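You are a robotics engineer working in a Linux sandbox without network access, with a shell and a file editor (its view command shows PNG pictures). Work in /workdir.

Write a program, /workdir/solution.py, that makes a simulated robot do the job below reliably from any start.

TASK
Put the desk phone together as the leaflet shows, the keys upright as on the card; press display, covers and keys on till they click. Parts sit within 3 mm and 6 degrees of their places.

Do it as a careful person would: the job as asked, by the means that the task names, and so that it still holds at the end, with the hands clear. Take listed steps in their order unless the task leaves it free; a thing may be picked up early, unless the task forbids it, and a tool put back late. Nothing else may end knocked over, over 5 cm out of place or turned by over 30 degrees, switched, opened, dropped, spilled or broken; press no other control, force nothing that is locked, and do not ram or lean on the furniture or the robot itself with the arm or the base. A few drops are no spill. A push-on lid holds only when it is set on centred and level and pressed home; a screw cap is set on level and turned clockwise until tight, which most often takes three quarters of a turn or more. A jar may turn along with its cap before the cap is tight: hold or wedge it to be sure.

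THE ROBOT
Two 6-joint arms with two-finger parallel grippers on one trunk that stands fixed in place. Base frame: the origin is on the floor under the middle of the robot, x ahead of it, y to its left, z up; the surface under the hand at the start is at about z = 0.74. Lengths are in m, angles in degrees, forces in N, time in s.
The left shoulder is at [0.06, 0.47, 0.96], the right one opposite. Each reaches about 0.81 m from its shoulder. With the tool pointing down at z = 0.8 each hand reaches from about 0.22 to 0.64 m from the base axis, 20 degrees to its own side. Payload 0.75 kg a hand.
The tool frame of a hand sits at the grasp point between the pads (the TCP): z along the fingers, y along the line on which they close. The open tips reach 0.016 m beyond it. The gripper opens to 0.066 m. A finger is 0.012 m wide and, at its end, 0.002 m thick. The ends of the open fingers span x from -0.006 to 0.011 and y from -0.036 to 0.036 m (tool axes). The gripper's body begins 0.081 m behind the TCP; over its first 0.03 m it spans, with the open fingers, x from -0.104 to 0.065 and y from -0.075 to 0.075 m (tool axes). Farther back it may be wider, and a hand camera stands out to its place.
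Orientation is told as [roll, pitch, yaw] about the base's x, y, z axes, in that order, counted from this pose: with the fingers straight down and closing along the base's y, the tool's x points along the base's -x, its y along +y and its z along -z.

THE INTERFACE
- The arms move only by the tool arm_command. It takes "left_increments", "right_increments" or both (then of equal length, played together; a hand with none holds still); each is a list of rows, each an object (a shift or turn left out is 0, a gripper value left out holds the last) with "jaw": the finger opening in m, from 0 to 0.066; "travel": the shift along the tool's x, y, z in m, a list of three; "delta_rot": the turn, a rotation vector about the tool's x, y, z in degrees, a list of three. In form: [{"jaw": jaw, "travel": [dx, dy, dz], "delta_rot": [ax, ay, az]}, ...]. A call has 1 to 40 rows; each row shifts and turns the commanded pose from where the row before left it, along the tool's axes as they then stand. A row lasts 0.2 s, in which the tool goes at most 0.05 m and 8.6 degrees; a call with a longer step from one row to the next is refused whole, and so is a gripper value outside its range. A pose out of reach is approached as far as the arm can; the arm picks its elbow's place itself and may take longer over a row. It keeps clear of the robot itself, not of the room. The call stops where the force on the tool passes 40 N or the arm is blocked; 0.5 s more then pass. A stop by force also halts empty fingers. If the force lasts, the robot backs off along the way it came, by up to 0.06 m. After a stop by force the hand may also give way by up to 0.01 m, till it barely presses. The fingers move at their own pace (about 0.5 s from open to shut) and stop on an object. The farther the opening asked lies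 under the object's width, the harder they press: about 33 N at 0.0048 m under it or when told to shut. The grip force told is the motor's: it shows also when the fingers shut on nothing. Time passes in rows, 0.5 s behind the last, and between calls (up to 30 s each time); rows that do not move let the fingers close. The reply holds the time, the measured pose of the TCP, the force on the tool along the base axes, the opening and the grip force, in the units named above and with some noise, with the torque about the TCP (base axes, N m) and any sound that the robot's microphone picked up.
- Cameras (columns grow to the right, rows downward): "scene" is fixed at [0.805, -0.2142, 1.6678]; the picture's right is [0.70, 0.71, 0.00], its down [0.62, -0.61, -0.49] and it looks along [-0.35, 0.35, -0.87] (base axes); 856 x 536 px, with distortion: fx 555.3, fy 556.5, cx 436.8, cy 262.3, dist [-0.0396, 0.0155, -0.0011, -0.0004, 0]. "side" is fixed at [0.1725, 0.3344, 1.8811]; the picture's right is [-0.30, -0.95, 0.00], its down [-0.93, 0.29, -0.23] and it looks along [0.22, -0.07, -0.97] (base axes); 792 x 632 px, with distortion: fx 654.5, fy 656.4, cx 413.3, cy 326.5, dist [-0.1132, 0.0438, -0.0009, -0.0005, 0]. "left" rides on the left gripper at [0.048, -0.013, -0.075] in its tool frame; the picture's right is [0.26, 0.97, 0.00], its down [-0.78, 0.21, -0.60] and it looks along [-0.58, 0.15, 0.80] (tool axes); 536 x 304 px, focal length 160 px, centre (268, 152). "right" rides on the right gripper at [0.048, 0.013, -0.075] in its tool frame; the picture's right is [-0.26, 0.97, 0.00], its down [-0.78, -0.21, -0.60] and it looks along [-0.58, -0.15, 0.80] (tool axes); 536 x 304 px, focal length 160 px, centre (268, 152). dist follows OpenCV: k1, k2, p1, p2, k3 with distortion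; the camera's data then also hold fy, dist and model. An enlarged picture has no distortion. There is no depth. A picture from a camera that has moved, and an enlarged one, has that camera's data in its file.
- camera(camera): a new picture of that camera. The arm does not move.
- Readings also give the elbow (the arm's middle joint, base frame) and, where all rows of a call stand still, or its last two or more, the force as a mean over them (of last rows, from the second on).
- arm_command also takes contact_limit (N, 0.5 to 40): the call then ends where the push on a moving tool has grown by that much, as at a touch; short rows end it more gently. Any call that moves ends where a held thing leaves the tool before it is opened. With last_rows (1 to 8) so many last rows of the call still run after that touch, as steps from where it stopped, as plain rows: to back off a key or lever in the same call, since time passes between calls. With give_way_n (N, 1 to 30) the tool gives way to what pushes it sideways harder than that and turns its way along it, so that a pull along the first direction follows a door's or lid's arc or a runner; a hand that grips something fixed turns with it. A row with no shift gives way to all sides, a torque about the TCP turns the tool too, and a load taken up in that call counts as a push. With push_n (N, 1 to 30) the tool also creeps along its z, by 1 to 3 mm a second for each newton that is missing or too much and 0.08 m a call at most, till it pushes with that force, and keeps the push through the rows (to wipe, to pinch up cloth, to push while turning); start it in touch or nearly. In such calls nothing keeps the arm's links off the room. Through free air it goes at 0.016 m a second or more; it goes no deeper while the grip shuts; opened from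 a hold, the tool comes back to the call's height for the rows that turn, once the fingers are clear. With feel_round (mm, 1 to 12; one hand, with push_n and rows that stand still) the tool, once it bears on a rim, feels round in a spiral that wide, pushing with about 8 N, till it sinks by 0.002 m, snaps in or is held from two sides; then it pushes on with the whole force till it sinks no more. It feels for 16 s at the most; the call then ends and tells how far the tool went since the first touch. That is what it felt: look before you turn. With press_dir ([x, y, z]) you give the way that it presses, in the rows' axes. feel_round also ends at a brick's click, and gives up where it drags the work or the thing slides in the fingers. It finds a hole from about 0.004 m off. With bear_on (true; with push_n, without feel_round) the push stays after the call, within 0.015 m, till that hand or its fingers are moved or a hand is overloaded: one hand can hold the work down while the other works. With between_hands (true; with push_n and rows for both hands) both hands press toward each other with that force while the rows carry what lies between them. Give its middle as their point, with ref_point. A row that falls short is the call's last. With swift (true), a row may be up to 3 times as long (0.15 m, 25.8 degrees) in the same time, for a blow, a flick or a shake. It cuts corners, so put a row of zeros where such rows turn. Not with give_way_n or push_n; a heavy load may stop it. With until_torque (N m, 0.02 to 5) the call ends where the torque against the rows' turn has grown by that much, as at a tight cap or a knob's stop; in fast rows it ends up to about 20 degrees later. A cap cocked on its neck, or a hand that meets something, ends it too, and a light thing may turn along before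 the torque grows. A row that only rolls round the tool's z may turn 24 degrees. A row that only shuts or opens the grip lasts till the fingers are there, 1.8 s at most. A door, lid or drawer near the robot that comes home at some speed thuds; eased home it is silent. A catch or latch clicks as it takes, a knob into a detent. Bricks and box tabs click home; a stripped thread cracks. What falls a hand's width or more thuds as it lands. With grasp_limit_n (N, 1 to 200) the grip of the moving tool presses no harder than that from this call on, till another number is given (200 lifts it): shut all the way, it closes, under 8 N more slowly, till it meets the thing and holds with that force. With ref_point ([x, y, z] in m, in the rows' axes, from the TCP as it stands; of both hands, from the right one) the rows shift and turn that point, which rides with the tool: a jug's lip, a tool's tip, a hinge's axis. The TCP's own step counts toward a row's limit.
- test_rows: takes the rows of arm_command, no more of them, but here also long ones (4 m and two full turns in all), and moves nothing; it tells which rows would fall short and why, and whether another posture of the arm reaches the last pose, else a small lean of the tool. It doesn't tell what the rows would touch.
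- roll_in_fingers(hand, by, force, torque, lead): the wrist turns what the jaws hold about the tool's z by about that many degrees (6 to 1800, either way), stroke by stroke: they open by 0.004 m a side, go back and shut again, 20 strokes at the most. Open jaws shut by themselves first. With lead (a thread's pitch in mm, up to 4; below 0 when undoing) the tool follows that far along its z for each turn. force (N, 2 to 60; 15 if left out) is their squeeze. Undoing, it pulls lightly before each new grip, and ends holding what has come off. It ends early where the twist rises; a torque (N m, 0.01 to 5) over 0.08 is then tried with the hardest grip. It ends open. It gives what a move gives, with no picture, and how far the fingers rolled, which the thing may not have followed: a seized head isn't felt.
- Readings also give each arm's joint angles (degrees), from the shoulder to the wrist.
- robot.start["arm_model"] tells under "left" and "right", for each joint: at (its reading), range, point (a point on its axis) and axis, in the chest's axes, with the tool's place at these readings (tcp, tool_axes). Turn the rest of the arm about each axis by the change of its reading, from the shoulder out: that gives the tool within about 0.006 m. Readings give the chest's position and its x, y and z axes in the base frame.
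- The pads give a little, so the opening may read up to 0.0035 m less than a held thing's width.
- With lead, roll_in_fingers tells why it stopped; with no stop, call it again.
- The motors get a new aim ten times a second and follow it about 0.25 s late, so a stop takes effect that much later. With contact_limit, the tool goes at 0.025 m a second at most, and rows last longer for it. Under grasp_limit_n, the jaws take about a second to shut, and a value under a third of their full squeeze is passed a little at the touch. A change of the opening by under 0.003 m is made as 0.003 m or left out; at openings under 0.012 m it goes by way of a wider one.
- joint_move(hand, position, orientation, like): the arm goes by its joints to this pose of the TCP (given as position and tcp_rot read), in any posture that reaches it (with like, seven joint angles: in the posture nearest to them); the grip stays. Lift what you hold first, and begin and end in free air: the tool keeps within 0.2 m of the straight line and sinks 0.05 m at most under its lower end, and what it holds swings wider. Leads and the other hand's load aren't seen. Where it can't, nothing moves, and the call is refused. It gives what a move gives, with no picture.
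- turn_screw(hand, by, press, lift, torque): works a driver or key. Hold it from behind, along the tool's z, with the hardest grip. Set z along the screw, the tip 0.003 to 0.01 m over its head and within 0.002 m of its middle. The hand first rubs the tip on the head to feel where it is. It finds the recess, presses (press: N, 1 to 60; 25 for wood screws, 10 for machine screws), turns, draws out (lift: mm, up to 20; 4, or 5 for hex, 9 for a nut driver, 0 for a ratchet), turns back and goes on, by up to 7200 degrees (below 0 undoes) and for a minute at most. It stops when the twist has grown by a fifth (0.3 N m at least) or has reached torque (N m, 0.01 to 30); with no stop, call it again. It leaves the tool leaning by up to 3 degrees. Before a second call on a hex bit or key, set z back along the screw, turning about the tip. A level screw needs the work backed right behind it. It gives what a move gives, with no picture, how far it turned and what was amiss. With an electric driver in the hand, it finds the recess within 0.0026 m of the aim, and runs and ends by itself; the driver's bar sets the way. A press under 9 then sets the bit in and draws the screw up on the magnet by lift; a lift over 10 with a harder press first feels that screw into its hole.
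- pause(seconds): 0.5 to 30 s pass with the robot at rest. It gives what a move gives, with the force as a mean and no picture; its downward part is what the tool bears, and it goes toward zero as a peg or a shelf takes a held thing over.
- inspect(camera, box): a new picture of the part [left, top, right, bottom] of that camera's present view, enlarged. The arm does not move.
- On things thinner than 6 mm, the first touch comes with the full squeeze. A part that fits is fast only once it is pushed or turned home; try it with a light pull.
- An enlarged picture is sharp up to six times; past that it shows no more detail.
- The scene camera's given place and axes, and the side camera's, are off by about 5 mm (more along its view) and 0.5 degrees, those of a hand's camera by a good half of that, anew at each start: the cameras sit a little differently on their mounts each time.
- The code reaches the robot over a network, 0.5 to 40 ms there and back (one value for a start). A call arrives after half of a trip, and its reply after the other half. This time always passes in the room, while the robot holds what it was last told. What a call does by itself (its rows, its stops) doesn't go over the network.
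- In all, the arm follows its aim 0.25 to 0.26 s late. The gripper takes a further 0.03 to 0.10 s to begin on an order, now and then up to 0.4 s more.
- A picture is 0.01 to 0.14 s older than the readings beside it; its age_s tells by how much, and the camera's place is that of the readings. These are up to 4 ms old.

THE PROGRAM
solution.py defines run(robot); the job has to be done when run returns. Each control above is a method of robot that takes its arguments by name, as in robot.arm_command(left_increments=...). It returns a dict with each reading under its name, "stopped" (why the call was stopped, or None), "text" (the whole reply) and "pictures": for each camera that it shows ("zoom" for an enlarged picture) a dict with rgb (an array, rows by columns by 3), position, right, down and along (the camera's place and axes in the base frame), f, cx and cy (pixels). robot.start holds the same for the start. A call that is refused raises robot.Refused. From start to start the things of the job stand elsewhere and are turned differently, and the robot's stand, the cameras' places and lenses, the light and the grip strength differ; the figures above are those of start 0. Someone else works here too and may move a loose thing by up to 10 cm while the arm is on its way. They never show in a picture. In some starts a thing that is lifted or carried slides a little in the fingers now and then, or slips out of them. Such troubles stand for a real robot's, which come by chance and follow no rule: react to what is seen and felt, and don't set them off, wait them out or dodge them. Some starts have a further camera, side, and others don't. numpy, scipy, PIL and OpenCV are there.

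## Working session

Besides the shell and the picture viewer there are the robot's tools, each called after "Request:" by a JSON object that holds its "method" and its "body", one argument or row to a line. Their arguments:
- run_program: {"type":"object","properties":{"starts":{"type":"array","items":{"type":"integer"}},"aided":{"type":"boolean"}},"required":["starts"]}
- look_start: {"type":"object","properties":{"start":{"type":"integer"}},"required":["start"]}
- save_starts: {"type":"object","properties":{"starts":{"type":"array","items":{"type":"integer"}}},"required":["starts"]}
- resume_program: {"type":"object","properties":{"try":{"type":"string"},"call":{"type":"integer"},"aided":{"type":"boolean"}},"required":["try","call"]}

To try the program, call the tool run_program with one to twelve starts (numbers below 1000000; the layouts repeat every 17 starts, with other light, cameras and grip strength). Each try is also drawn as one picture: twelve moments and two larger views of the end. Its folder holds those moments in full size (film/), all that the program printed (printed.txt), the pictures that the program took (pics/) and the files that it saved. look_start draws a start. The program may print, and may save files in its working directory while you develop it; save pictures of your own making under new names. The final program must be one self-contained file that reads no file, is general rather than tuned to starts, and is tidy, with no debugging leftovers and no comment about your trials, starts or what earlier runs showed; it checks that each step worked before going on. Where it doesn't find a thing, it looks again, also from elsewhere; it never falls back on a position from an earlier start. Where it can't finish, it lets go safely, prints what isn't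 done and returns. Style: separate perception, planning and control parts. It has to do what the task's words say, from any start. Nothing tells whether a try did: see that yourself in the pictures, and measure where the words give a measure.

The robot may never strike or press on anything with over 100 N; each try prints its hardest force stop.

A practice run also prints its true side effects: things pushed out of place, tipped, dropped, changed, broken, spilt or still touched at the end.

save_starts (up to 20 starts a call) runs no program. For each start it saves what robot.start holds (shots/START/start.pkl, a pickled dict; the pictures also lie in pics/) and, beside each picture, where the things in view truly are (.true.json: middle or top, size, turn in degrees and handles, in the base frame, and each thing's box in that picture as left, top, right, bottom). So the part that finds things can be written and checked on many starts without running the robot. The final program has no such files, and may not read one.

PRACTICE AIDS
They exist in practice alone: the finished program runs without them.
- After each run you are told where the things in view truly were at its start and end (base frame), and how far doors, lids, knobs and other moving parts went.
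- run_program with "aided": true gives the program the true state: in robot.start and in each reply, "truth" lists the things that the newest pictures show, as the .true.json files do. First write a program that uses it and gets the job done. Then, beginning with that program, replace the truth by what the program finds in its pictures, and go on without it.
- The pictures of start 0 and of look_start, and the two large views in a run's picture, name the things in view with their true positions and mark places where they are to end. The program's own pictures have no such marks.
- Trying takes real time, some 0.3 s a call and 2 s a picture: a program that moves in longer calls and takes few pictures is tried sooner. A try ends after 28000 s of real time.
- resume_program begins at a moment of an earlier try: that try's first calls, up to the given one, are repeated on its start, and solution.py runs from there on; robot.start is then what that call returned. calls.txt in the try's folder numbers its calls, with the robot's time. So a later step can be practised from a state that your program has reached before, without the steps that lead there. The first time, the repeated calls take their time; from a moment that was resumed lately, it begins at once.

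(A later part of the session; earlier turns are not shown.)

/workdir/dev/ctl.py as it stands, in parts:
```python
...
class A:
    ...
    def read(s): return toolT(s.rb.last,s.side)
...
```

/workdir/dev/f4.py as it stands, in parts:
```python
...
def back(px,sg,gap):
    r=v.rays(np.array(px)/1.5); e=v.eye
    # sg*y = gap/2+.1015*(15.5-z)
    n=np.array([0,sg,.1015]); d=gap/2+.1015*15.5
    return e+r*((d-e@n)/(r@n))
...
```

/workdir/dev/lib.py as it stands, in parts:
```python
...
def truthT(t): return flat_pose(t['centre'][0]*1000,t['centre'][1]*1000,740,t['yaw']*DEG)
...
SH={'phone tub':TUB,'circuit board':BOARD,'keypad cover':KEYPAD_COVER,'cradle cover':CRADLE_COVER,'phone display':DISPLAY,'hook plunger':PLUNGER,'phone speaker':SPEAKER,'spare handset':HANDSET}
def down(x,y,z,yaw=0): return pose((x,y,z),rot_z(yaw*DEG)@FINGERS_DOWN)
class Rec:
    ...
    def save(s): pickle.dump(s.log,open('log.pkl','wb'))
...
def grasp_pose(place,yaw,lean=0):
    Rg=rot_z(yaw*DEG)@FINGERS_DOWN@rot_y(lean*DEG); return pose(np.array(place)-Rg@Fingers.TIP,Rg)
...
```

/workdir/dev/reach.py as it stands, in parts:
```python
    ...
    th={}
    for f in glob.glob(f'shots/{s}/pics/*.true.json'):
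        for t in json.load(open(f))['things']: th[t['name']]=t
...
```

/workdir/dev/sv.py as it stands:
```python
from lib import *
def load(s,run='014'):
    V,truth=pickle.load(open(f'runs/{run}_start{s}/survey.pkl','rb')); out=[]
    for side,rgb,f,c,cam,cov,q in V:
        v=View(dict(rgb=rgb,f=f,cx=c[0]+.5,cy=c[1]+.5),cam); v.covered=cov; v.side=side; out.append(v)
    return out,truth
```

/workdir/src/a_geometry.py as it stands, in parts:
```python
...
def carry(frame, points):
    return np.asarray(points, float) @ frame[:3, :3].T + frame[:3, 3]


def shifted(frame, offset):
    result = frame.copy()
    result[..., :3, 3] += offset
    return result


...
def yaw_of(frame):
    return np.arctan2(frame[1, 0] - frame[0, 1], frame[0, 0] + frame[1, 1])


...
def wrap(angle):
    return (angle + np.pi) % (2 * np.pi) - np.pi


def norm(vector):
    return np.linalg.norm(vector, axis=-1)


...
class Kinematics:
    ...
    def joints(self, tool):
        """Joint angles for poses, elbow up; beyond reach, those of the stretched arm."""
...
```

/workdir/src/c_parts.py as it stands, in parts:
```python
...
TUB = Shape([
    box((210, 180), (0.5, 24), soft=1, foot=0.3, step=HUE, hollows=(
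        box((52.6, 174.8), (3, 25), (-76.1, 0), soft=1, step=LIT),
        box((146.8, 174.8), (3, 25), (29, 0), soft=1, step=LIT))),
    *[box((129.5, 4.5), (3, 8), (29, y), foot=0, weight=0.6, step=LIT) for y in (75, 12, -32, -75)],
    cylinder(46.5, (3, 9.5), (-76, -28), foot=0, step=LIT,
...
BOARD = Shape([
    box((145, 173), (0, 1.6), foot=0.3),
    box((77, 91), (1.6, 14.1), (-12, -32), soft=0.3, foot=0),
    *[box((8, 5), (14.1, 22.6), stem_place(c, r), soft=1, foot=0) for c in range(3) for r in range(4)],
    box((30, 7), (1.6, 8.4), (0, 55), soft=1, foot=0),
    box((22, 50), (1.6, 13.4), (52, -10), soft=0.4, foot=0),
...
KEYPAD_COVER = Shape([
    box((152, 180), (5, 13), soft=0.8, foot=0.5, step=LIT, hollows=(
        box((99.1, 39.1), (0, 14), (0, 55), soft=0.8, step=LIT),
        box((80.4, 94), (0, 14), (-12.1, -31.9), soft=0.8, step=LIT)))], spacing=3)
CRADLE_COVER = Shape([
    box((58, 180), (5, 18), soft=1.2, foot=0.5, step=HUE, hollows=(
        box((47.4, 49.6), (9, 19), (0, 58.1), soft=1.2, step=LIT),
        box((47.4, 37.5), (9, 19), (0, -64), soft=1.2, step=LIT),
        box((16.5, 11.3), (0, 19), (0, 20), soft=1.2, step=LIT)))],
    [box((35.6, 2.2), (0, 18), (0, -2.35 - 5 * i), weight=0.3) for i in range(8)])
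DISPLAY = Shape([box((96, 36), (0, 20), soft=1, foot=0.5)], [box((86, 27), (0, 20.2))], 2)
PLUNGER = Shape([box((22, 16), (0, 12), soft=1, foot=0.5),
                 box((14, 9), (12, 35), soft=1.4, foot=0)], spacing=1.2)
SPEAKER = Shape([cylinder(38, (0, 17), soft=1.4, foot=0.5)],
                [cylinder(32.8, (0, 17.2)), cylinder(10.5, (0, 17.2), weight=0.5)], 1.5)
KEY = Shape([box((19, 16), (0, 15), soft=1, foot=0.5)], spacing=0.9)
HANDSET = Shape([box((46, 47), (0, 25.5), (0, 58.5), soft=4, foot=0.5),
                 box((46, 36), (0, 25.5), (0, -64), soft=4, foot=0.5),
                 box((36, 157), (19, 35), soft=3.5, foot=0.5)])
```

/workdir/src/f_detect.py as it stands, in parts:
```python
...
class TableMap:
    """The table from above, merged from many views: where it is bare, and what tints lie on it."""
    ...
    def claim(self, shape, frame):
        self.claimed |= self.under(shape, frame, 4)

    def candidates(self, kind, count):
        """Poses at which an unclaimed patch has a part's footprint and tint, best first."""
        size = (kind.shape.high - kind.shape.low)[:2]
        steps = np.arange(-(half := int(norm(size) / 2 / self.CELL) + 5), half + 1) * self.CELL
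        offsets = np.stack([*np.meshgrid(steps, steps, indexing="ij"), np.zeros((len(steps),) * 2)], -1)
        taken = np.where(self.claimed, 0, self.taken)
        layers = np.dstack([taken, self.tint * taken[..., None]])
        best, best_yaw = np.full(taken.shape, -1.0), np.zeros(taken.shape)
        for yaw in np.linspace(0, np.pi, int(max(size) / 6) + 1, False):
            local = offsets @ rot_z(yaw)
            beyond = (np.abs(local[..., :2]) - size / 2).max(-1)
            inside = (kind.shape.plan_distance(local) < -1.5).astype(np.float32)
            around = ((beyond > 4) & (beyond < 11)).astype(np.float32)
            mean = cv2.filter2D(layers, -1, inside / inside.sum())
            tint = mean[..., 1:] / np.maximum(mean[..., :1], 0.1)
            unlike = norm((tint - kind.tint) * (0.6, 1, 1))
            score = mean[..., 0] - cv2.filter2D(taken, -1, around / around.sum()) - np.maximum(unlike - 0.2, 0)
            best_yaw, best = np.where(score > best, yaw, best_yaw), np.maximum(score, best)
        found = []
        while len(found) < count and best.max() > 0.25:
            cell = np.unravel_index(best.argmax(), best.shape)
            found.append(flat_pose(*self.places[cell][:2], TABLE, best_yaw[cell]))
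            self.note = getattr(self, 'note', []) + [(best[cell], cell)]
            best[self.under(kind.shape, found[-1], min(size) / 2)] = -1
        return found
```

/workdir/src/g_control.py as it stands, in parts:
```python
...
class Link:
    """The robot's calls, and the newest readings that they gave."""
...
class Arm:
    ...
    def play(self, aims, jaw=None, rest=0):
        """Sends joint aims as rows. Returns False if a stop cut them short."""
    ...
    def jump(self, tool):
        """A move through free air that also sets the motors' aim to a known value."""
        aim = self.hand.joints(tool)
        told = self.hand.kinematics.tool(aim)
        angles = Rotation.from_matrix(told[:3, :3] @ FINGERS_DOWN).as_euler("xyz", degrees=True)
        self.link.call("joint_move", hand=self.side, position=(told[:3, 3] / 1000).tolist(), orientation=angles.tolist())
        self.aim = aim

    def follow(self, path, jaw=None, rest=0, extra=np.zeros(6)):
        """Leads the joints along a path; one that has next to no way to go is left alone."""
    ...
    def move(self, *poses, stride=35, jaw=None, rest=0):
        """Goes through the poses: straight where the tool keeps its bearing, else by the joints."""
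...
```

```bash
cd /workdir; cat dev/geofit.py | sed -n 1,45p; cat dev/t1.py; ls runs view; sed -n 1,45p dev/starts.txt
```

```text
import sys; sys.path[:0]=['/workdir/dev']
exec(''.join(open('/workdir/src/'+f).read() for f in('a_geometry.py','b_shapes.py','d_fit.py')))
import pickle, glob
np.set_printoptions(precision=2,suppress=True,linewidth=220)
def tub(P):
    return Shape([box((210,180),(P['z0'],24),soft=P['r'],foot=.5,hollows=(box((P['lx1']-(-105+P['wall']),180-2*P['wall']),(P['floor'],25),((P['lx1']-105+P['wall'])/2,0),soft=P['r']),box((105-P['wall']-P['rx0'],180-2*P['wall']),(P['floor'],25),((105-P['wall']+P['rx0'])/2,0),soft=P['r']))),
      *[box((P['ribl'],P['ribw']),(P['floor'],P['ribz']),(P['ribx'],P['rib%d'%i]),foot=.5) for i in range(4)],
      cylinder(P['ro'],(P['floor'],P['rz']),(P['cx'],P['ry']),foot=.5,hollows=(cylinder(P['ri'],(0,20),(P['cx'],P['ry']),foot=.5),)),
      box((P['fox'],P['foy']),(P['floor'],P['fz']),(P['cx'],P['fy']),foot=.5,hollows=(box((P['fix'],P['fiy']),(0,20),(P['cx'],P['fy']),foot=.5),))])
def board(P):
    return Shape([box((145,173),(0,P['t']),foot=.3),box((P['bw'],P['bl']),(P['t'],P['bz']),(P['bx'],P['by']),soft=P['br'],foot=.5),
      *[box((P['sw'],P['sl']),(P['bz'],P['sz']),(P['sx']+P['px']*i,P['sy']+P['py']*j),soft=P['sr'],foot=.5) for i in(-1,0,1) for j in(-1.5,-.5,.5,1.5)],
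      box((P['hw'],P['hl']),(P['t'],P['hz']),(P['hx'],P['hy']),soft=P['hr'],foot=.5),box((P['cw'],P['cl']),(P['t'],P['cz']),(P['cx'],P['cy']),soft=P['cr'],foot=.5),box((P['iw'],P['iw']),(P['t'],P['iz']),(P['ix'],P['iy']),foot=.5)])
def kcover(P):
    return Shape([box((152,180),(P['z0'],13),soft=P['r'],foot=.5,hollows=(box((P['dw'],P['dl']),(0,14),(P['dx'],P['dy']),soft=P['r']),box((P['kw'],P['kl']),(0,14),(P['kx'],P['ky']),soft=P['r'])))])
def cradle(P):
    return Shape([box((58,180),(P['z0'],18),soft=P['r'],foot=.5,hollows=(box((P['aw'],P['al']),(P['pz'],19),(0,P['ay']),soft=P['r']),box((P['aw'],P['bl']),(P['pz'],19),(0,P['by']),soft=P['r']),box((P['hw'],P['hl']),(0,19),(0,P['hy']),soft=P['r'])))],
       [box((P['gw'],P['gl']),(18,18),(0,P['gy']-P['gp']*i)) for i in range(8)])
def display(P): return Shape([box((96,P['l']),(0,P['h']),soft=P['r'],foot=.5)],[box((P['gw'],P['gl']),(0,P['gz']))],1.5)
def plunger(P): return Shape([box((22,P['l']),(0,P['h']),soft=P['r'],foot=.5),box((P['sw'],P['sl']),(P['h'],P['sz']),soft=P['sr'],foot=.3)],(),1)
def speaker(P): return Shape([cylinder(38,(0,P['h']),soft=P['r'],foot=.5)],[cylinder(P['d'],(0,P['dz'])),cylinder(P['e'],(0,P['dz']))],1.5)
def key(P): return Shape([box((19,P['l']),(0,P['h']),soft=P['r'],foot=.5)],(),.8)
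def handset(P): return Shape([box((P['w'],P['al']),(0,P['h']),(0,82-P['al']/2),soft=P['r'],foot=.5),box((P['w'],P['bl']),(0,P['h']),(0,-82+P['bl']/2),soft=P['r'],foot=.5),box((P['hw'],P['hl']),(P['hz0'],P['hz']),(0,P['hy']),soft=P['hr'],foot=.5)])
M={'phone tub':(tub,dict(z0=1.5,r=.5,wall=2.5,floor=4,lx1=-49.5,rx0=-44.5,ribl=130,ribw=4,ribz=7,ribx=29,rib0=72,rib1=9.5,rib2=-34.5,rib3=-77.5,ro=46,ri=39.2,rz=9,cx=-76,ry=-30,fox=28,foy=22,fix=23.2,fiy=17.2,fz=9,fy=18)),
 'circuit board':(board,dict(t=1.6,bw=78,bl=92,bz=13.6,bx=-13,by=-31.5,br=.5,sw=7,sl=5,sz=22.6,sx=-13,sy=-31.5,px=26,py=23,sr=.8,hw=30,hl=7,hz=8.6,hx=0,hy=55,hr=.8,cw=22,cl=50,cz=15,cx=51,cy=-10,cr=.5,iw=14,iz=3.6,ix=51,iy=-58)),
 'keypad cover':(kcover,dict(z0=5,r=.8,dw=99,dl=39,dx=0,dy=55,kw=80,kl=94,kx=-12.5,ky=-31.5)),
 'cradle cover':(cradle,dict(z0=5,r=.8,aw=48,al=50,ay=58.5,pz=9,bl=38,by=-63.7,hw=18,hl=12,hy=20,gw=36,gl=2.2,gy=-2,gp=5)),
 'phone display':(display,dict(l=36,h=20,r=.8,gw=84,gl=26,gz=20.1)),'hook plunger':(plunger,dict(l=16,h=12,r=.8,sw=14,sl=8,sz=35,sr=1.2)),
 'phone speaker':(speaker,dict(h=16,r=.8,d=33,dz=16.2,e=10.5)),'keycap':(key,dict(l=16,h=15,r=1)),
 'spare handset':(handset,dict(w=46,al=47,bl=36,h=26,r=3,hw=38,hl=158,hz0=20,hz=36,hy=0,hr=4))}
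def slide(view,shape,T,rng=25):
    P,A,W,_=visible_edges(view,[(shape,T)])
    if len(P)<20: return T,0
    t=view.tones(1.5); gx=cv2.Sobel(t,-1,1,0)/8; gy=cv2.Sobel(t,-1,0,1)/8
    S=np.dstack([(gx*gx).sum(2),(gx*gy).sum(2),(gy*gy).sum(2)]); S[view.covered]=0
    k=np.linspace(0,len(P)-1,min(len(P),300)).astype(int); P,A,W=P[k],A[k],W[k]
    c=carry(T,shape.middle); best=(-1,T)
    mm=norm(c-view.eye)/view.f
    for r,st,yaws in((rng,max(2.5*mm,rng/16),(-4,-2,0,2,4)),(3*mm+rng/16,mm,(-1,0,1))):
      T0=best[1]; D=T0@inverse(T)
      g=np.arange(-r,r+1e-6,st); d=np.array([[a,b,0] for a in g for b in g])
      for y in yaws:
        Q=turned_about(carry(D,c),UP*y*DEG)@D; p=carry(Q,P); px,tg,n=across_edges(view,p,A@Q[:3,:3].T)
        s=sample(S,view.pixels(p[None]+d[:,None])); e=s[...,0]*n[:,0]**2+2*s[...,1]*n[:,0]*n[:,1]+s[...,2]*n[:,1]**2
        sc=(e/(e+.04**2))@W/W.sum(); i=sc.argmax()
from sv import *
ims=[]; TI={}
for s in(3,6,7,11,15):
    V,truth=load(s); t=time.time(); m=TableMap(V); print(time.time()-t)
    for n,t in truth.items():
        sh=SH.get(n,KEY); T=truthT(t); k=(sh.plan_distance(carry(inverse(T),m.places)*[1,1,0])<-1.5)*m.taken; TI.setdefault(n if n in SH else 'key',[]).append(np.r_[(m.tint*k[...,None]).sum((0,1))/k.sum(),k.sum()/(sh.plan_distance(carry(inverse(T),m.places)*[1,1,0])<-1.5).sum()])
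    ims.append(cv2.cvtColor((m.taken*255).astype(np.uint8)[::-1,::-1],cv2.COLOR_GRAY2BGR))
for n,a in TI.items(): print(n,np.mean(a,0),np.std(a,0))
cv2.imwrite('view/t.jpg',grid(ims,2,760,340),[1,90])
runs:
002_start13
003_start13
004_start13
004_start15
004_start2
004_start8
005_start13
005_start2
005_start4
005_start8
006_start13
006_start2
007_start13
007_start2
008_start13
008_start2
008_start8
009_start0
009_start13
010_start0
011_start0
011_start13
012_start0
013_start0
014_start11
014_start15
014_start3
014_start6
014_start7

view:
circuit_board.jpg
cradle_cover.jpg
e13.jpg
e2.jpg
e4.jpg
e8.jpg
f.jpg
fit_circuit_board.jpg
fit_cradle.jpg
fit_cradle_cover.jpg
fit_hook_plunger.jpg
fit_keycap.jpg
fit_keypad_cover.jpg
fit_phone.jpg
fit_phone_display.jpg
fit_phone_speaker.jpg
fit_phone_tub.jpg
fit_spare_handset.jpg
g.jpg
keypad_cover.jpg
leaf.jpg
phone_tub.jpg
rect.jpg
scenes0.jpg
scenes1.jpg
scenes2.jpg
scenes3.jpg
scenes4.jpg
sides.jpg
small.jpg
t.jpg
t.png
t2.jpg
== start 0 ['scene', 'right', 'left', 'side'] [0.4311, 0.3322, 1.0295] [0.349, -0.0592, 0.9755] [-0.0001, -0.0001, 0.9599] scene [ 0.805  -0.2142  1.6678] 555.3 (536, 856, 3)
    phone tub [0.445, 0.2, 0.752] [0.21, 0.18, 0.024] -90.0 0 [0.74, 0.764] 
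    circuit board [0.324, 0.402, 0.751] [0.145, 0.173, 0.023] -91.0 0 [0.74, 0.763] 
    phone speaker [0.293, 0.285, 0.748] [0.038, 0.038, 0.017] 159.0 0 [0.74, 0.757] 
    hook plunger [0.349, -0.091, 0.757] [0.022, 0.016, 0.035] 50.0 0 [0.74, 0.775] 
    spare handset [0.577, -0.184, 0.758] [0.046, 0.164, 0.036] 139.0 0 [0.74, 0.776] 
    phone display [0.277, 0.184, 0.75] [0.096, 0.036, 0.02] -83.0 0 [0.74, 0.76] 
    cradle cover [0.342, 0.621, 0.749] [0.058, 0.18, 0.018] 163.0 0 [0.74, 0.758] 
    keypad cover [0.541, 0.493, 0.746] [0.152, 0.18, 0.013] 90.0 0 [0.74, 0.753] 
    eight keycap [0.252, 0.102, 0.747] [0.019, 0.016, 0.015] 47.0 0 [0.74, 0.755] 
    star keycap [0.598, 0.178, 0.747] [0.019, 0.016, 0.015] 30.0 0 [0.74, 0.755] 
    three keycap [0.578, 0.073, 0.747] [0.019, 0.016, 0.015] -8.0 0 [0.74, 0.755] 
    five keycap [0.46, 0.005, 0.747] [0.019, 0.016, 0.015] 104.0 0 [0.74, 0.755] 
    pound keycap [0.589, 0.129, 0.747] [0.019, 0.016, 0.015] 29.0 0 [0.74, 0.755] 
    one keycap [0.453, -0.091, 0.747] [0.019, 0.016, 0.015] -1.0 0 [0.74, 0.755] 
    seven keycap [0.573, 0.235, 0.747] [0.019, 0.016, 0.015] -168.0 0 [0.74, 0.755] 
    zero keycap [0.457, 0.05, 0.747] [0.019, 0.016, 0.015] 53.0 0 [0.74, 0.755] 
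== start 1 ['scene', 'right', 'left', 'side'] [0.3517, 0.2267, 1.0192] [0.3436, -0.0833, 0.9756] [0.0, 0.0001, 0.9599] scene [0.1842 0.2668 1.8395] 659.2 (536, 856, 3)
    phone tub [0.445, 0.25, 0.752] [0.21, 0.18, 0.024] -90.0 0 [0.74, 0.764] 
    circuit board [0.362, 0.461, 0.751] [0.145, 0.173, 0.023] -86.0 0 [0.74, 0.763] 
    phone speaker [0.517, 0.081, 0.748] [0.038, 0.038, 0.017] 155.0 0 [0.74, 0.757] 
    hook plunger [0.574, 0.314, 0.757] [0.022, 0.016, 0.035] 12.0 0 [0.74, 0.775] 
    spare handset [0.483, -0.152, 0.758] [0.046, 0.164, 0.036] 71.0 0 [0.74, 0.776] 
    phone display [0.304, 0.144, 0.75] [0.096, 0.036, 0.02] -94.0 0 [0.74, 0.76] 
    cradle cover [0.372, 0.679, 0.749] [0.058, 0.18, 0.018] -39.0 0 [0.74, 0.758] 
    keypad cover [0.552, 0.492, 0.746] [0.152, 0.18, 0.013] 3.0 0 [0.74, 0.753] 
    eight keycap [0.632, 0.133, 0.747] [0.019, 0.016, 0.015] 165.0 0 [0.74, 0.755] 
    star keycap [0.389, 0.037, 0.747] [0.019, 0.016, 0.015] -11.0 0 [0.74, 0.755] 
    three keycap [0.303, 0.219, 0.747] [0.019, 0.016, 0.015] 160.0 0 [0.74, 0.755] 
    five keycap [0.422, 0.075, 0.747] [0.019, 0.016, 0.015] 119.0 0 [0.74, 0.755] 
    pound keycap [0.478, -0.046, 0.747] [0.019, 0.016, 0.015] -96.0 0 [0.74, 0.755] 
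    one keycap [0.36, -0.012, 0.747] [0.019, 0.016, 0.015] -172.0 0 [0.74, 0.755] 
    seven keycap [0.258, 0.164, 0.747] [0.019, 0.016, 0.015] 82.0 0 [0.74, 0.755] 
    zero keycap [0.249, 0.091, 0.747] [0.019, 0.016, 0.015] 74.0 0 [0.74, 0.755] 
== start 2 ['scene', 'right', 'left', 'side'] [0.3292, 0.1312, 1.0362] [0.3068, -0.1773, 1.0629] [0.0001, 0.0002, 0.96] scene [-0.2172 -0.4912  1.2547] 698.4 (536, 856, 3)
    phone tub [0.501, 0.171, 0.752] [0.21, 0.18, 0.024] -89.0 0 [0.74, 0.764] 
    circuit board [0.374, 0.394, 0.751] [0.145, 0.173, 0.023] -97.0 0 [0.74, 0.763] 
    phone speaker [0.362, 0.522, 0.748] [0.038, 0.038, 0.017] -126.0 0 [0.74, 0.757] 
    hook plunger [0.611, -0.052, 0.757] [0.022, 0.016, 0.035] 150.0 0 [0.74, 0.775] 
    spare handset [0.627, -0.194, 0.758] [0.046, 0.164, 0.036] -38.0 0 [0.74, 0.776] 
    phone display [0.354, 0.061, 0.75] [0.096, 0.036, 0.02] -92.0 0 [0.74, 0.76] 
    cradle cover [0.499, 0.577, 0.749] [0.058, 0.18, 0.018] -83.0 0 [0.74, 0.758] 
    keypad cover [0.586, 0.388, 0.746] [0.152, 0.18, 0.013] 0.0 0 [0.74, 0.753] 
    eight keycap [0.39, -0.212, 0.747] [0.019, 0.016, 0.015] -165.0 0 [0.74, 0.755] 
    star keycap [0.4, 0.034, 0.747] [0.019, 0.016, 0.015] -168.0 0 [0.74, 0.755] 
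```

View /workdir/start0/pics/000_scene.png

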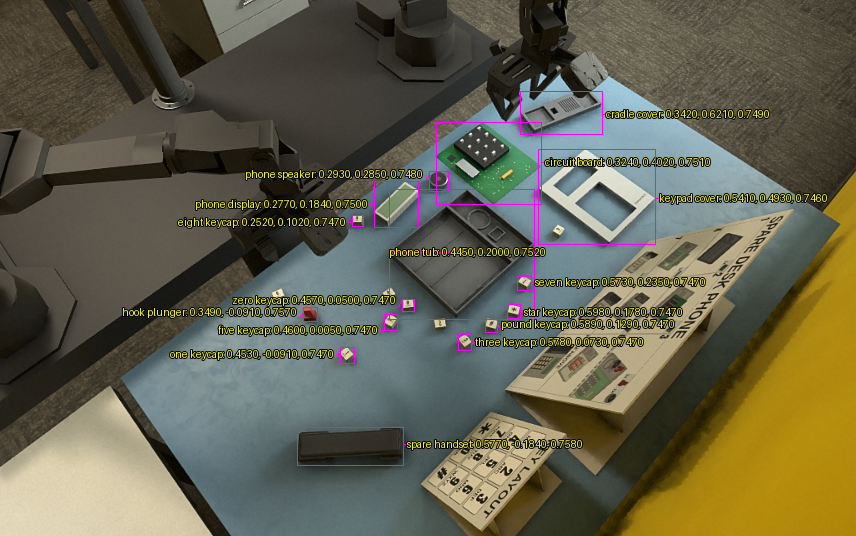

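```bash
cd /workdir; sed -n 45,75p dev/geofit.py; cat > dev/plans.py <<'E'
from lib import *
import json
ims=[]
for s in range(17):
    tr={}
    for f in glob.glob(f'shots/{s}/pics/*.true.json'):
        d=json.load(open(f)); 
        if s==0 and not tr: print(type(d), (d if isinstance(d,list) else list(d.items()))[:2])
        for t in (d if isinstance(d,list) else d.get('things',d.get('truth',[]))): tr[t['name']]=t
    im=np.full((300,560,3),255,np.uint8)
    px=lambda p:(int((820-p[1])*.45),int((800-p[0])*.45))
    for sy in(470,-470): cv2.circle(im,px((60,sy)),int(600*.45),(200,200,255),1)
    for n,t in tr.items():
        sh=SH.get(n,KEY); T=truthT(t)
        if 'size' in t and n not in SH and 'keycap' not in n: print(n,t); continue
        c=carry(T,[[sh.low[0],sh.low[1],0],[sh.high[0],sh.low[1],0],[sh.high[0],sh.high[1],0],[sh.low[0],sh.high[1],0]])
        col={'phone tub':(0,0,0),'circuit board':(0,160,0),'keypad cover':(200,100,0),'cradle cover':(160,0,160),'spare handset':(0,0,255)}.get(n,(90,90,90))
        cv2.polylines(im,[np.array([px(p) for p in c])],True,col,1)
        if n in('phone tub','circuit board','keypad cover'): cv2.arrowedLine(im,px(T[:3,3]),px(carry(T,(52,0,0))),col,1)
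    cv2.putText(im,str(s),(5,20),0,.7,(0,0,0),2); cv2.rectangle(im,(0,0),(559,299),(0,0,0)); ims.append(im)
ims.append(ims[0]*0)
cv2.imwrite('view/t.png',np.vstack([np.hstack(ims[i:i+3]) for i in range(0,18,3)]))
E
python3 dev/plans.py
```

```text
        sc=(e/(e+.04**2))@W/W.sum(); i=sc.argmax()
        if sc[i]>best[0]: best=(sc[i],shifted(Q@T,d[i]))
    return best[1],best[0]
def fit1(view,shape,T,prior,reaches=(14,8,5,3,3)):
    T0=T.copy()
    for reach in reaches:
        P,A,W,_=visible_edges(view,[(shape,T)])
        if len(P)<20: return T,0
        px,tg,n=across_edges(view,P,A); off,st=steps_across(view,px,tg,n,reach); c=carry(T,shape.middle); J=pixel_slopes(view,P,n,c); x=np.zeros(6)
        e0=np.r_[c-carry(T0,shape.middle),rot_vector(T@inverse(T0))]
        for sg in np.geomspace(reach/2,max(reach/5,.7),6):
            r,w=nearest_step(off,st,J@x,sg); w2=w*W/sg**2/4
            x+=np.linalg.solve((J.T*w2)@J+np.diag(1/prior**2),J.T@(w2*r)-(x+e0)/prior**2)
        T=shifted(turned_about(c,x[3:])@T,x[:3])
    return T,(w*W).sum()/W.sum()
def draw(view,bodies,screens=(),k=1):
    im=(255*(view.rgb[:,:,::-1]/255.)**.7).astype(np.uint8).copy()
    im[view.covered]=im[view.covered]//2+np.uint8([60,0,0])
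    im=cv2.resize(im,None,fx=k,fy=k,interpolation=cv2.INTER_CUBIC)
    P,A,W,*_=visible_edges(view,bodies,screens)
    for (u,v),w in zip((view.pixels(P)+.5)*k-.5,W): cv2.circle(im,(int(u*8),int(v*8)),6,(0,0,255) if w>.6 else (0,255,255),-1,cv2.LINE_AA,3)
    return im
def grid(ims,n,w,h):
    o=[]
    for im in ims:
        k=min(w/im.shape[1],h/im.shape[0]); im=cv2.resize(im,None,fx=k,fy=k,interpolation=cv2.INTER_AREA); z=np.zeros((h,w,3),np.uint8); z[:im.shape[0],:im.shape[1]]=im[:h,:w]; o.append(z)
    while len(o)%n: o.append(np.zeros_like(o[0]))
    return np.vstack([np.hstack(o[i:i+n]) for i in range(0,len(o),n)])
def bundle(name,obs,P,fixed=(),its=((6,3),(5,2),(4,1.4),(3,1),(3,.8),(3,.8))):
    import builtins
    mk=M[name][0]; keys=[k for k in P if k not in fixed]; P0=dict(P)
<class 'dict'> [('time_s', 0.0), ('things', [{'name': 'phone tub', 'centre': [0.445, 0.2, 0.752], 'size': [0.21, 0.18, 0.024], 'yaw': -90.0, 'tilt': 0, 'foot_top_z': [0.74, 0.764], 'box': [379, 248, 513, 378]}, {'name': 'circuit board', 'centre': [0.324, 0.402, 0.751], 'size': [0.145, 0.173, 0.023], 'yaw': -91.0, 'tilt': 0, 'foot_top_z': [0.74, 0.763], 'box': [297, 353, 404, 467]}, {'name': 'phone speaker', 'centre': [0.293, 0.285, 0.748], 'size': [0.038, 0.038, 0.017], 'yaw': 159.0, 'tilt': 0, 'foot_top_z': [0.74, 0.757], 'box': [409, 397, 431, 419]}, {'name': 'hook plunger', 'centre': [0.349, -0.091, 0.757], 'size': [0.022, 0.016, 0.035], 'yaw': 50.0, 'tilt': 0, 'foot_top_z': [0.74, 0.775], 'box': [601, 308, 618, 322]}, {'name': 'spare handset', 'centre': [0.577, -0.184, 0.758], 'size': [0.046, 0.164, 0.036], 'yaw': 139.0, 'tilt': 0, 'foot_top_z': [0.74, 0.776], 'box': [566, 160, 619, 195]}, {'name': 'phone display', 'centre': [0.277, 0.184, 0.75], 'size': [0.096, 0.036, 0.02], 'yaw': -83.0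, 'tilt': 0, 'foot_top_z': [0.74, 0.76], 'box': [449, 378, 508, 421]}, {'name': 'cradle cover', 'centre': [0.342, 0.621, 0.749], 'size': [0.058, 0.18, 0.018], 'yaw': 163.0, 'tilt': 0, 'foot_top_z': [0.74, 0.758], 'box': [170, 420, 277, 457]}, {'name': 'keypad cover', 'centre': [0.541, 0.493, 0.746], 'size': [0.152, 0.18, 0.013], 'yaw': 90.0, 'tilt': 0, 'foot_top_z': [0.74, 0.753], 'box': [215, 252, 314, 370]}, {'name': 'eight keycap', 'centre': [0.252, 0.102, 0.747], 'size': [0.019, 0.016, 0.015], 'yaw': 47.0, 'tilt': 0, 'foot_top_z': [0.74, 0.755], 'box': [520, 392, 535, 406]}, {'name': 'star keycap', 'centre': [0.598, 0.178, 0.747], 'size': [0.019, 0.016, 0.015], 'yaw': 30.0, 'tilt': 0, 'foot_top_z': [0.74, 0.755], 'box': [419, 225, 432, 240]}, {'name': 'three keycap', 'centre': [0.578, 0.073, 0.747], 'size': [0.019, 0.016, 0.015], 'yaw': -8.0, 'tilt': 0, 'foot_top_z': [0.74, 0.755], 'box': [477, 220, 488, 233]}, {'name': 'five keycap', 'centre': [0.46, 0.005, 0.747], 'size': [0.019, 0.016, 0.015], 'yaw': 104.0, 'tilt': 0, 'foot_top_z': [0.74, 0.755], 'box': [531, 267, 546, 281]}, {'name': 'pound keycap', 'centre': [0.589, 0.129, 0.747], 'size': [0.019, 0.016, 0.015], 'yaw': 29.0, 'tilt': 0, 'foot_top_z': [0.74, 0.755], 'box': [445, 222, 459, 236]}, {'name': 'one keycap', 'centre': [0.453, -0.091, 0.747], 'size': [0.019, 0.016, 0.015], 'yaw': -1.0, 'tilt': 0, 'foot_top_z': [0.74, 0.755], 'box': [582, 256, 595, 270]}, {'name': 'seven keycap', 'centre': [0.573, 0.235, 0.747], 'size': [0.019, 0.016, 0.015], 'yaw': -168.0, 'tilt': 0, 'foot_top_z': [0.74, 0.755]}, {'name': 'zero keycap', 'centre': [0.457, 0.05, 0.747], 'size': [0.019, 0.016, 0.015], 'yaw': 53.0, 'tilt': 0, 'foot_top_z': [0.74, 0.755], 'box': [509, 276, 523, 289]}])]
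```

View /workdir/view/t.png

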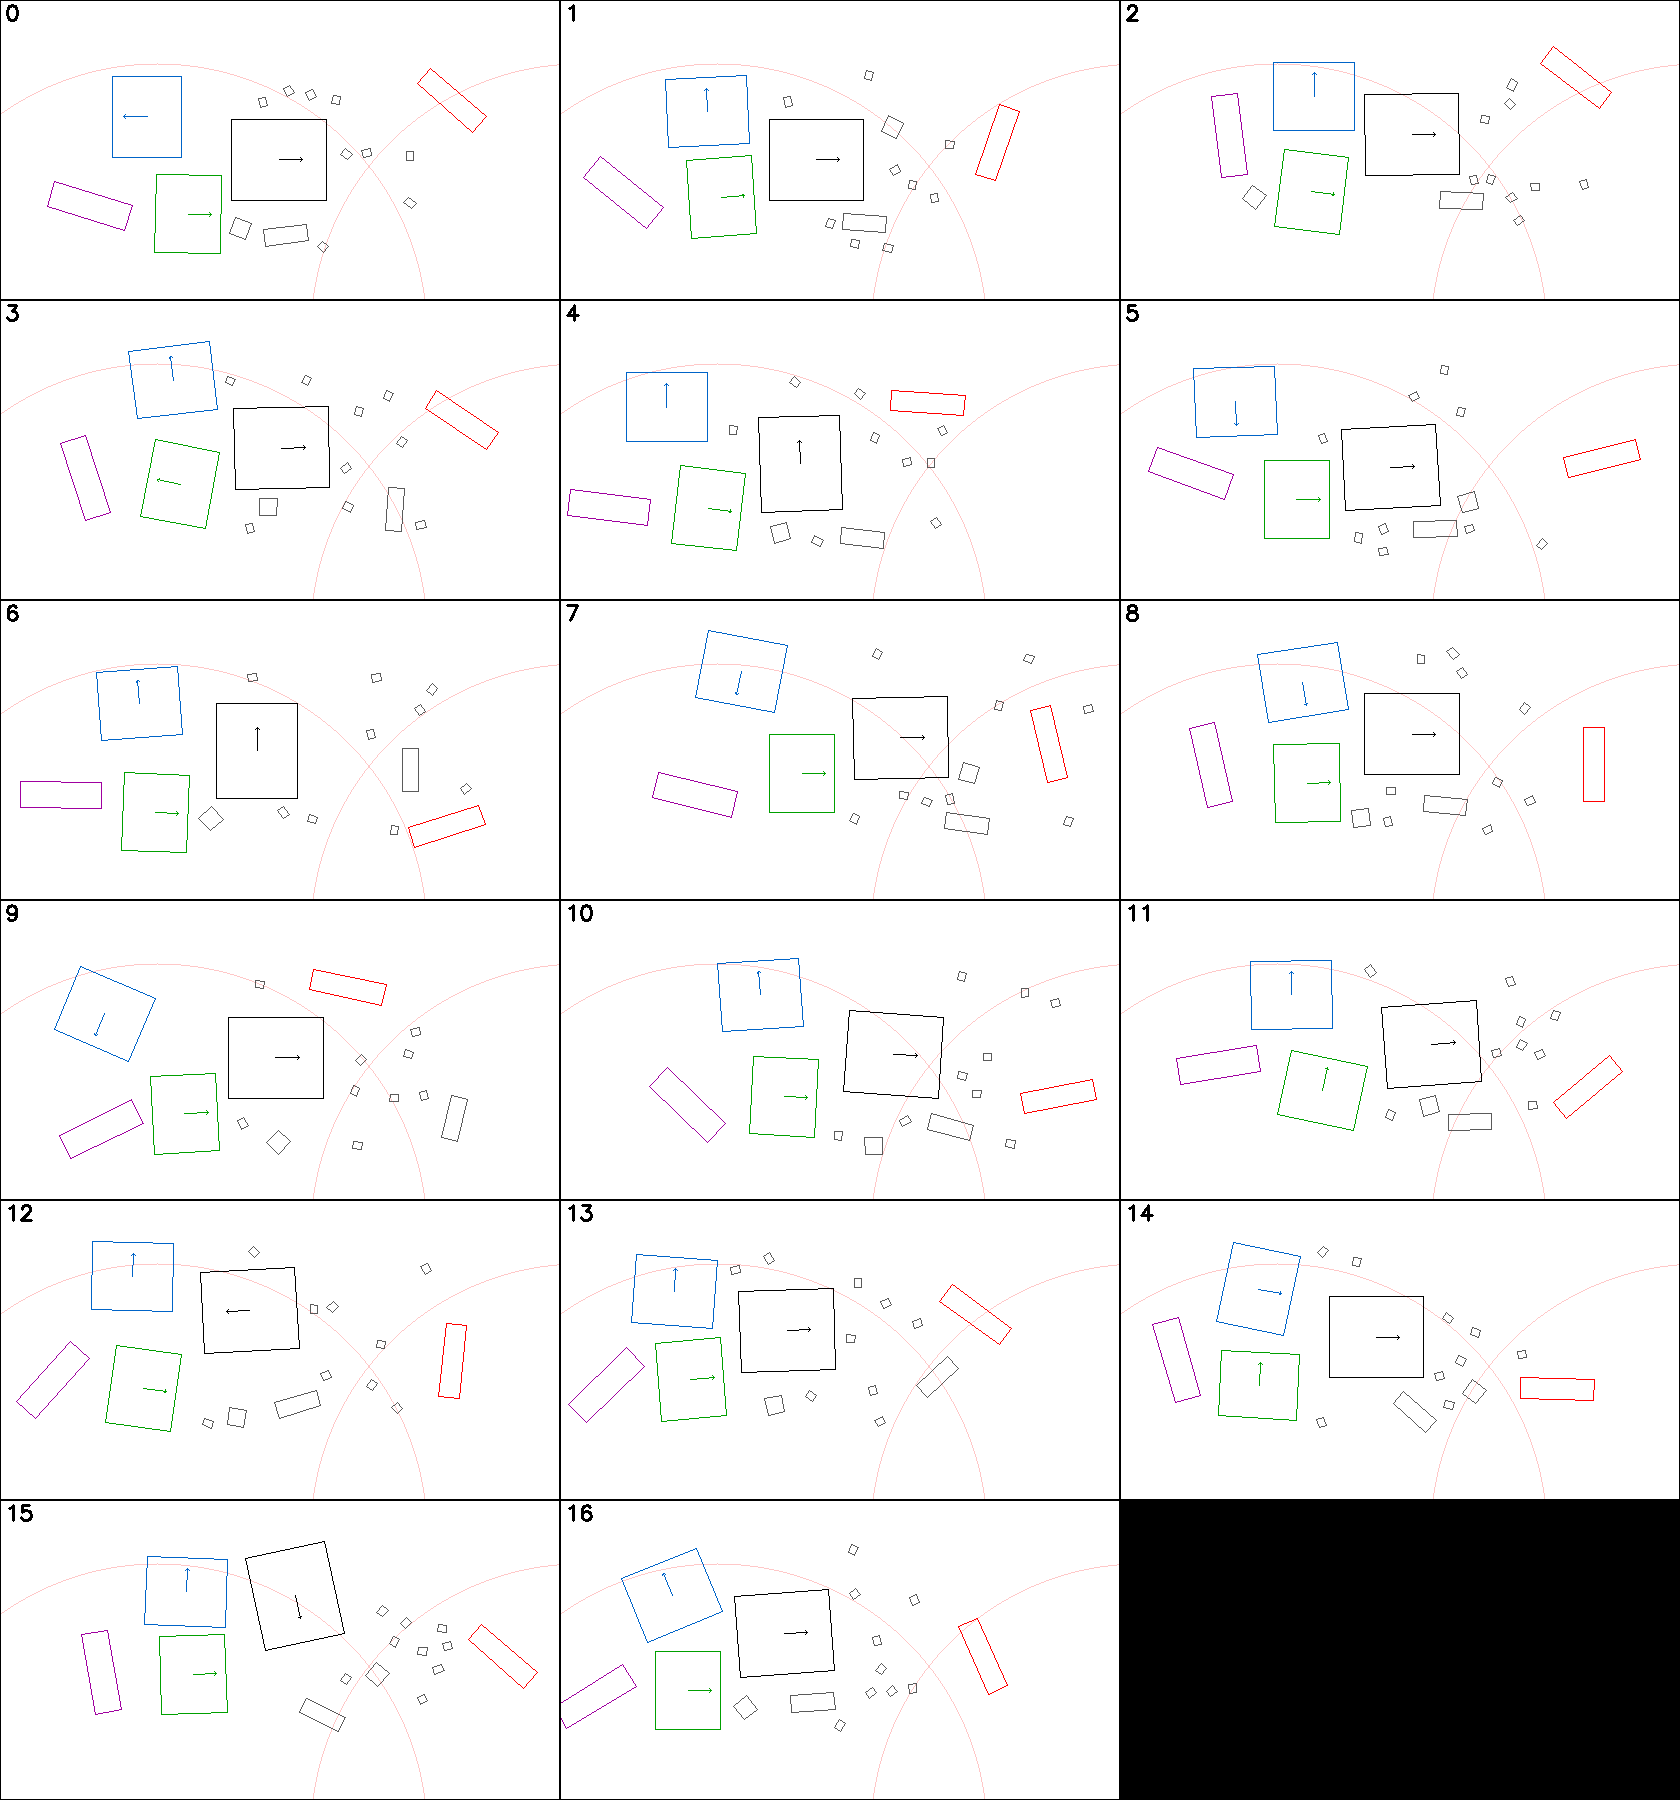

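```bash
cd /workdir; cat >> src/c_parts.py <<'E'


@dataclass(frozen=True)
class Grip:
    """Two faces to hold a part by: the middle between them, and the way that they face."""
    place: tuple
    facing: float  # degrees about z; 0 closes along y
    width: float
    overlap: float  # how far the fingertips reach past the middle
    cost: float = 0.0


@dataclass(eq=False)
class Kind:
    name: str
    shape: Shape
    tint: tuple = None  # lightness, blueness and greenness against the table's
    turns: int = 1  # in how many ways round it looks and fits the same
    seat: tuple = (0, 0, 0)  # its place in the tub
    entry: float = 0.0  # how far above its seat it first meets what guides it
    clicks: bool = False
    grips: tuple = ()


KINDS = {kind.name: kind for kind in (
    Kind("tub", TUB),
    Kind("board", BOARD, (-0.52, -0.2, 0.32), 1, (29, 0, 8), 16, False, (
        Grip((52, -10, 8.5), 90, 22, 4.5), Grip((52, -10, 8.5), 0, 50, 4.5, 3))),
    Kind("keypad cover", KEYPAD_COVER, (0.34, -0.32, -0.03), 1, (29, 0, 19), 7, True, (
        Grip((52, 0, 10), 90, 48, 3.2), Grip((52, 0, 11), 90, 48, 2.5, 1), Grip((8, 25.3, 10), 0, 20.4, 3.5, 1))),
    Kind("cradle cover", CRADLE_COVER, (-0.17, -0.28, -0.04), 1, (-76, 0, 19), 14, True, (
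        Grip((0, 0, 13), 90, 58, 5), Grip((0, 0, 14.5), 90, 58, 3.5, 1))),
    Kind("handset", HANDSET, (-0.69, -0.35, -0.03), 1, (-76, 0, 28), 9, False, (
        Grip((0, 0, 28), 90, 36, 7),)),
    Kind("display", DISPLAY, (0.15, -0.38, 0.09), 2, (29, 55, 11), 6, True, (
        Grip((0, 0, 14), 0, 36, 6),)),
    Kind("speaker", SPEAKER, (-0.49, -0.34, -0.03), 12, (-76, -28, 3), 6.5, False, (
        Grip((0, 0, 12.5), 0, 38, 4), Grip((0, 0, 13.5), 0, 38, 3, 1))),
    Kind("plunger", PLUNGER, (-0.47, -1.18, -0.43), 2, (-76, 20, 3), 7.7, False, (
        Grip((0, 0, 28), 0, 9, 6), Grip((0, 0, 28), 90, 14, 6))),
    Kind("key", KEY, (0.29, -0.44, 0), 1, (29, 0, 23), 7.6, True, (
        Grip((0, 0, 11.5), 0, 16, 3.5), Grip((0, 0, 11.5), 90, 19, 3.5),
        Grip((0, 0, 12.3), 0, 16, 2.5, 1), Grip((0, 0, 12.3), 90, 19, 2.5, 1))),
)}
KEY_LAYOUT = "123456789*0#"
E
python3 - <<'E'
import re
p='/workdir/src/f_detect.py'; s=open(p).read()
s=s.replace("for yaw in np.linspace(0, np.pi, int(max(size) / 6) + 1, False):","for yaw in np.linspace(0, np.pi, int(max(size) / 6) + 1, False):")
s=s.replace("unlike = norm((tint - kind.tint) * (0.6, 1, 1))","unlike = norm((tint - kind.tint) * (0.6, 1, 1)) if kind.tint else 0")
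open(p,'w').write(s)
E
cat > dev/t1.py <<'E'
from sv import *
NM={'tub':'phone tub','board':'circuit board','keypad cover':'keypad cover','cradle cover':'cradle cover','handset':'spare handset','display':'phone display','speaker':'phone speaker','plunger':'hook plunger'}
for s in(3,6,7,11,15):
    V,truth=load(s); m=TableMap(V); t0=time.time(); out=[]
    for n,k in KINDS.items():
        m.note=[]; C=m.candidates(k,14 if n=='key' else 2)
        if n!='key':
            T=truthT(truth[NM[n]]); out.append(f"{n[:7]} {[round(float(a),2) for a,_ in m.note]} d{norm((C[0]-T)[:2,3]):.0f} a{wrap(2*(yaw_of(C[0])-yaw_of(T)))/2/DEG:.0f}"); m.claim(k.shape,C[0])
        else:
            out.append(str([round(float(a),2) for a,_ in m.note]))
            for nn,t in truth.items():
                if 'keycap' in nn:
                    T=truthT(t); c=min(C,key=lambda c:norm((c-T)[:2,3])); out.append(f"d{norm((c-T)[:2,3]):.0f} a{wrap(4*(yaw_of(c)-yaw_of(T)))/4/DEG:.0f}")
    print(s,'%.1fs'%(time.time()-t0),' | '.join(out))
E
python3 dev/t1.py
```

```text
3 35.4s tub [0.98, 0.73] d4 a-1 | board [0.99, 0.38] d10 a2 | keypad  [0.99, 0.66] d10 a-1 | cradle  [0.98, 0.62] d11 a2 | handset [0.91, 0.42] d9 a2 | display [1.0, 0.55] d4 a4 | speaker [0.99, 0.44] d7 a2 | plunger [1.0, 0.27] d3 a-13 | [1.0, 1.0, 1.0, 1.0, 1.0, 1.0, 0.99, 0.99, 0.99, 0.98, 0.98, 0.97, 0.61, 0.59] | d4 a13 | d8 a-12 | d4 a26 | d3 a-11 | d5 a24 | d9 a23 | d5 a-39 | d4 a-18
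6 36.4s tub [1.0, 0.66] d9 a0 | board [0.99] d7 a-1 | keypad  [0.98, 0.5] d10 a2 | cradle  [0.98, 0.65] d9 a1 | handset [0.94, 0.79] d6 a1 | display [1.0, 0.54] d9 a0 | speaker [0.97, 0.53] d4 a48 | plunger [1.0, 0.29] d4 a-33 | [1.0, 1.0, 1.0, 1.0, 1.0, 0.99, 0.98, 0.98, 0.96, 0.95, 0.95, 0.94, 0.59, 0.59] | d9 a-13 | d4 a18 | d7 a-40 | d8 a-8 | d8 a4 | d9 a-9 | d11 a41 | d8 a-35
7 37.5s tub [0.98, 0.68] d3 a-1 | board [0.98, 0.33] d4 a-3 | keypad  [0.99, 0.53] d2 a-1 | cradle  [0.98, 0.59] d4 a2 | handset [1.0, 0.42] d3 a-0 | display [1.0, 0.53] d3 a3 | speaker [1.0, 0.44] d5 a16 | plunger [1.0, 0.27] d6 a-13 | [1.0, 1.0, 1.0, 1.0, 1.0, 1.0, 1.0, 0.99, 0.98, 0.98, 0.98, 0.92, 0.57, 0.55] | d4 a13 | d4 a16 | d6 a-11 | d1 a31 | d6 a21 | d6 a7 | d5 a26 | d9 a19
11 35.8s tub [0.94, 0.68] d3 a1 | board [0.99, 0.34] d4 a-0 | keypad  [1.0, 0.53] d3 a-1 | cradle  [0.97, 0.51] d1 a-3 | handset [0.92, 0.42] d6 a-1 | display [0.96, 0.55] d7 a4 | speaker [0.99, 0.43] d2 a-14 | plunger [0.9, 0.26] d4 a9 | [1.0, 1.0, 1.0, 1.0, 1.0, 1.0, 0.98, 0.98, 0.96, 0.96, 0.94, 0.93, 0.59, 0.54] | d7 a16 | d8 a22 | d7 a-25 | d4 a-16 | d7 a-18 | d8 a-4 | d4 a22 | d6 a-16
15 43.2s tub [0.8, 0.76] d8 a-2 | board [0.98, 0.37] d2 a1 | keypad  [1.0, 0.72] d4 a2 | cradle  [0.99, 0.55] d3 a-1 | handset [0.94, 0.42] d6 a2 | display [1.0, 0.55] d2 a-0 | speaker [0.98, 0.44] d5 a41 | plunger [0.98, 0.28] d2 a-21 | [1.0, 1.0, 1.0, 1.0, 1.0, 1.0, 1.0, 0.99, 0.99, 0.99, 0.98, 0.97, 0.62, 0.57] | d3 a-15 | d4 a44 | d4 a-24 | d4 a5 | d5 a40 | d4 a-7 | d4 a28 | d5 a5
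```

```bash
cd /workdir; cat > solution.py <<'E'
import sys; sys.path.insert(0,'/workdir/dev')
from lib import *
def run(robot):
    rb=Rec(robot); link=Link(rb); L=Arm(link,'left'); R=Arm(link,'right')
    R.jump(down(250,-400,1000)); L.jump(down(250,650,1000))
    rng=np.random.default_rng(1); J=[0,3,4]; out=[]
    for mode in('direct','runup.5','runup1','dither'):
        res=[]; bias=np.zeros(6)
        for trial in range(4):
            P=grasp_pose((440+rng.normal()*20,200+rng.normal()*20,830),rng.uniform(-120,120))
            L.move(shifted(P,(0,0,40))); L.move(P,stride=12)
            q=L.joints(); goal=q.copy(); goal[J]+=rng.normal(size=3)*np.array([.12,.3,.3])*DEG
            mid=L.lag(q).mean(0); L.aim=L.aim.copy(); a=L.aim.copy(); a[2]=q[2]+mid[2]; a[1]=q[1]+.75*L.lag(q)[1,1]+.25*L.lag(q)[0,1]; L.play([a])
            row=[]; extra=np.zeros(6)
            for it in range(5):
                before=L.joints(); lag=L.lag(before)
                if mode=='direct':
                    g=before.copy(); g[J]=goal[J]; L.follow([g],extra=extra)
                    stuck=np.abs(L.joints()-before)<.4*np.abs(g-before); extra=np.where(stuck,extra+np.clip(g-L.joints(),-.3*DEG,.3*DEG),0)
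                elif mode.startswith('runup'):
                    k=float(mode[5:]); back=np.zeros(6); back[J]=np.array([.5,1,1])*k*DEG
                    end=L.aim.copy(); end[J]=(goal+lag[1]+bias)[J]; st=L.aim.copy(); st[J]=(goal+lag[0]-back)[J]
                    L.play([st,st,st+(end-st)*.55,st+(end-st)*.85,end]); bias[J]+=.6*(goal-L.joints())[J]
                else:
                    c=L.aim.copy(); c[J]=(goal+lag.mean(0)+bias)[J]; amp=np.zeros(6); amp[J]=(lag[1]-lag[0])[J]/2
                    L.play([c+amp*k for k in(3,-2.7,2.4,-2.1,1.8,-1.5,1.2,-1,0)]); bias[J]+=.6*(goal-L.joints())[J]
                e=L.joints()-goal; row.append(np.r_[e[J]/DEG,e[1]/DEG,e[2]/DEG]); 
            res.append(row)
        res=np.array(res); out.append((mode,res))
        print(mode,'rms by iteration q0',np.sqrt((res[...,0]**2).mean(0)),'q3',np.sqrt((res[...,1]**2).mean(0)),'q4',np.sqrt((res[...,2]**2).mean(0)),'q1,q2 end',np.abs(res[:,-1,3:]).mean(0))
    pickle.dump(out,open('res.pkl','wb')); rb.save()
E
```

```text
(no output)
```

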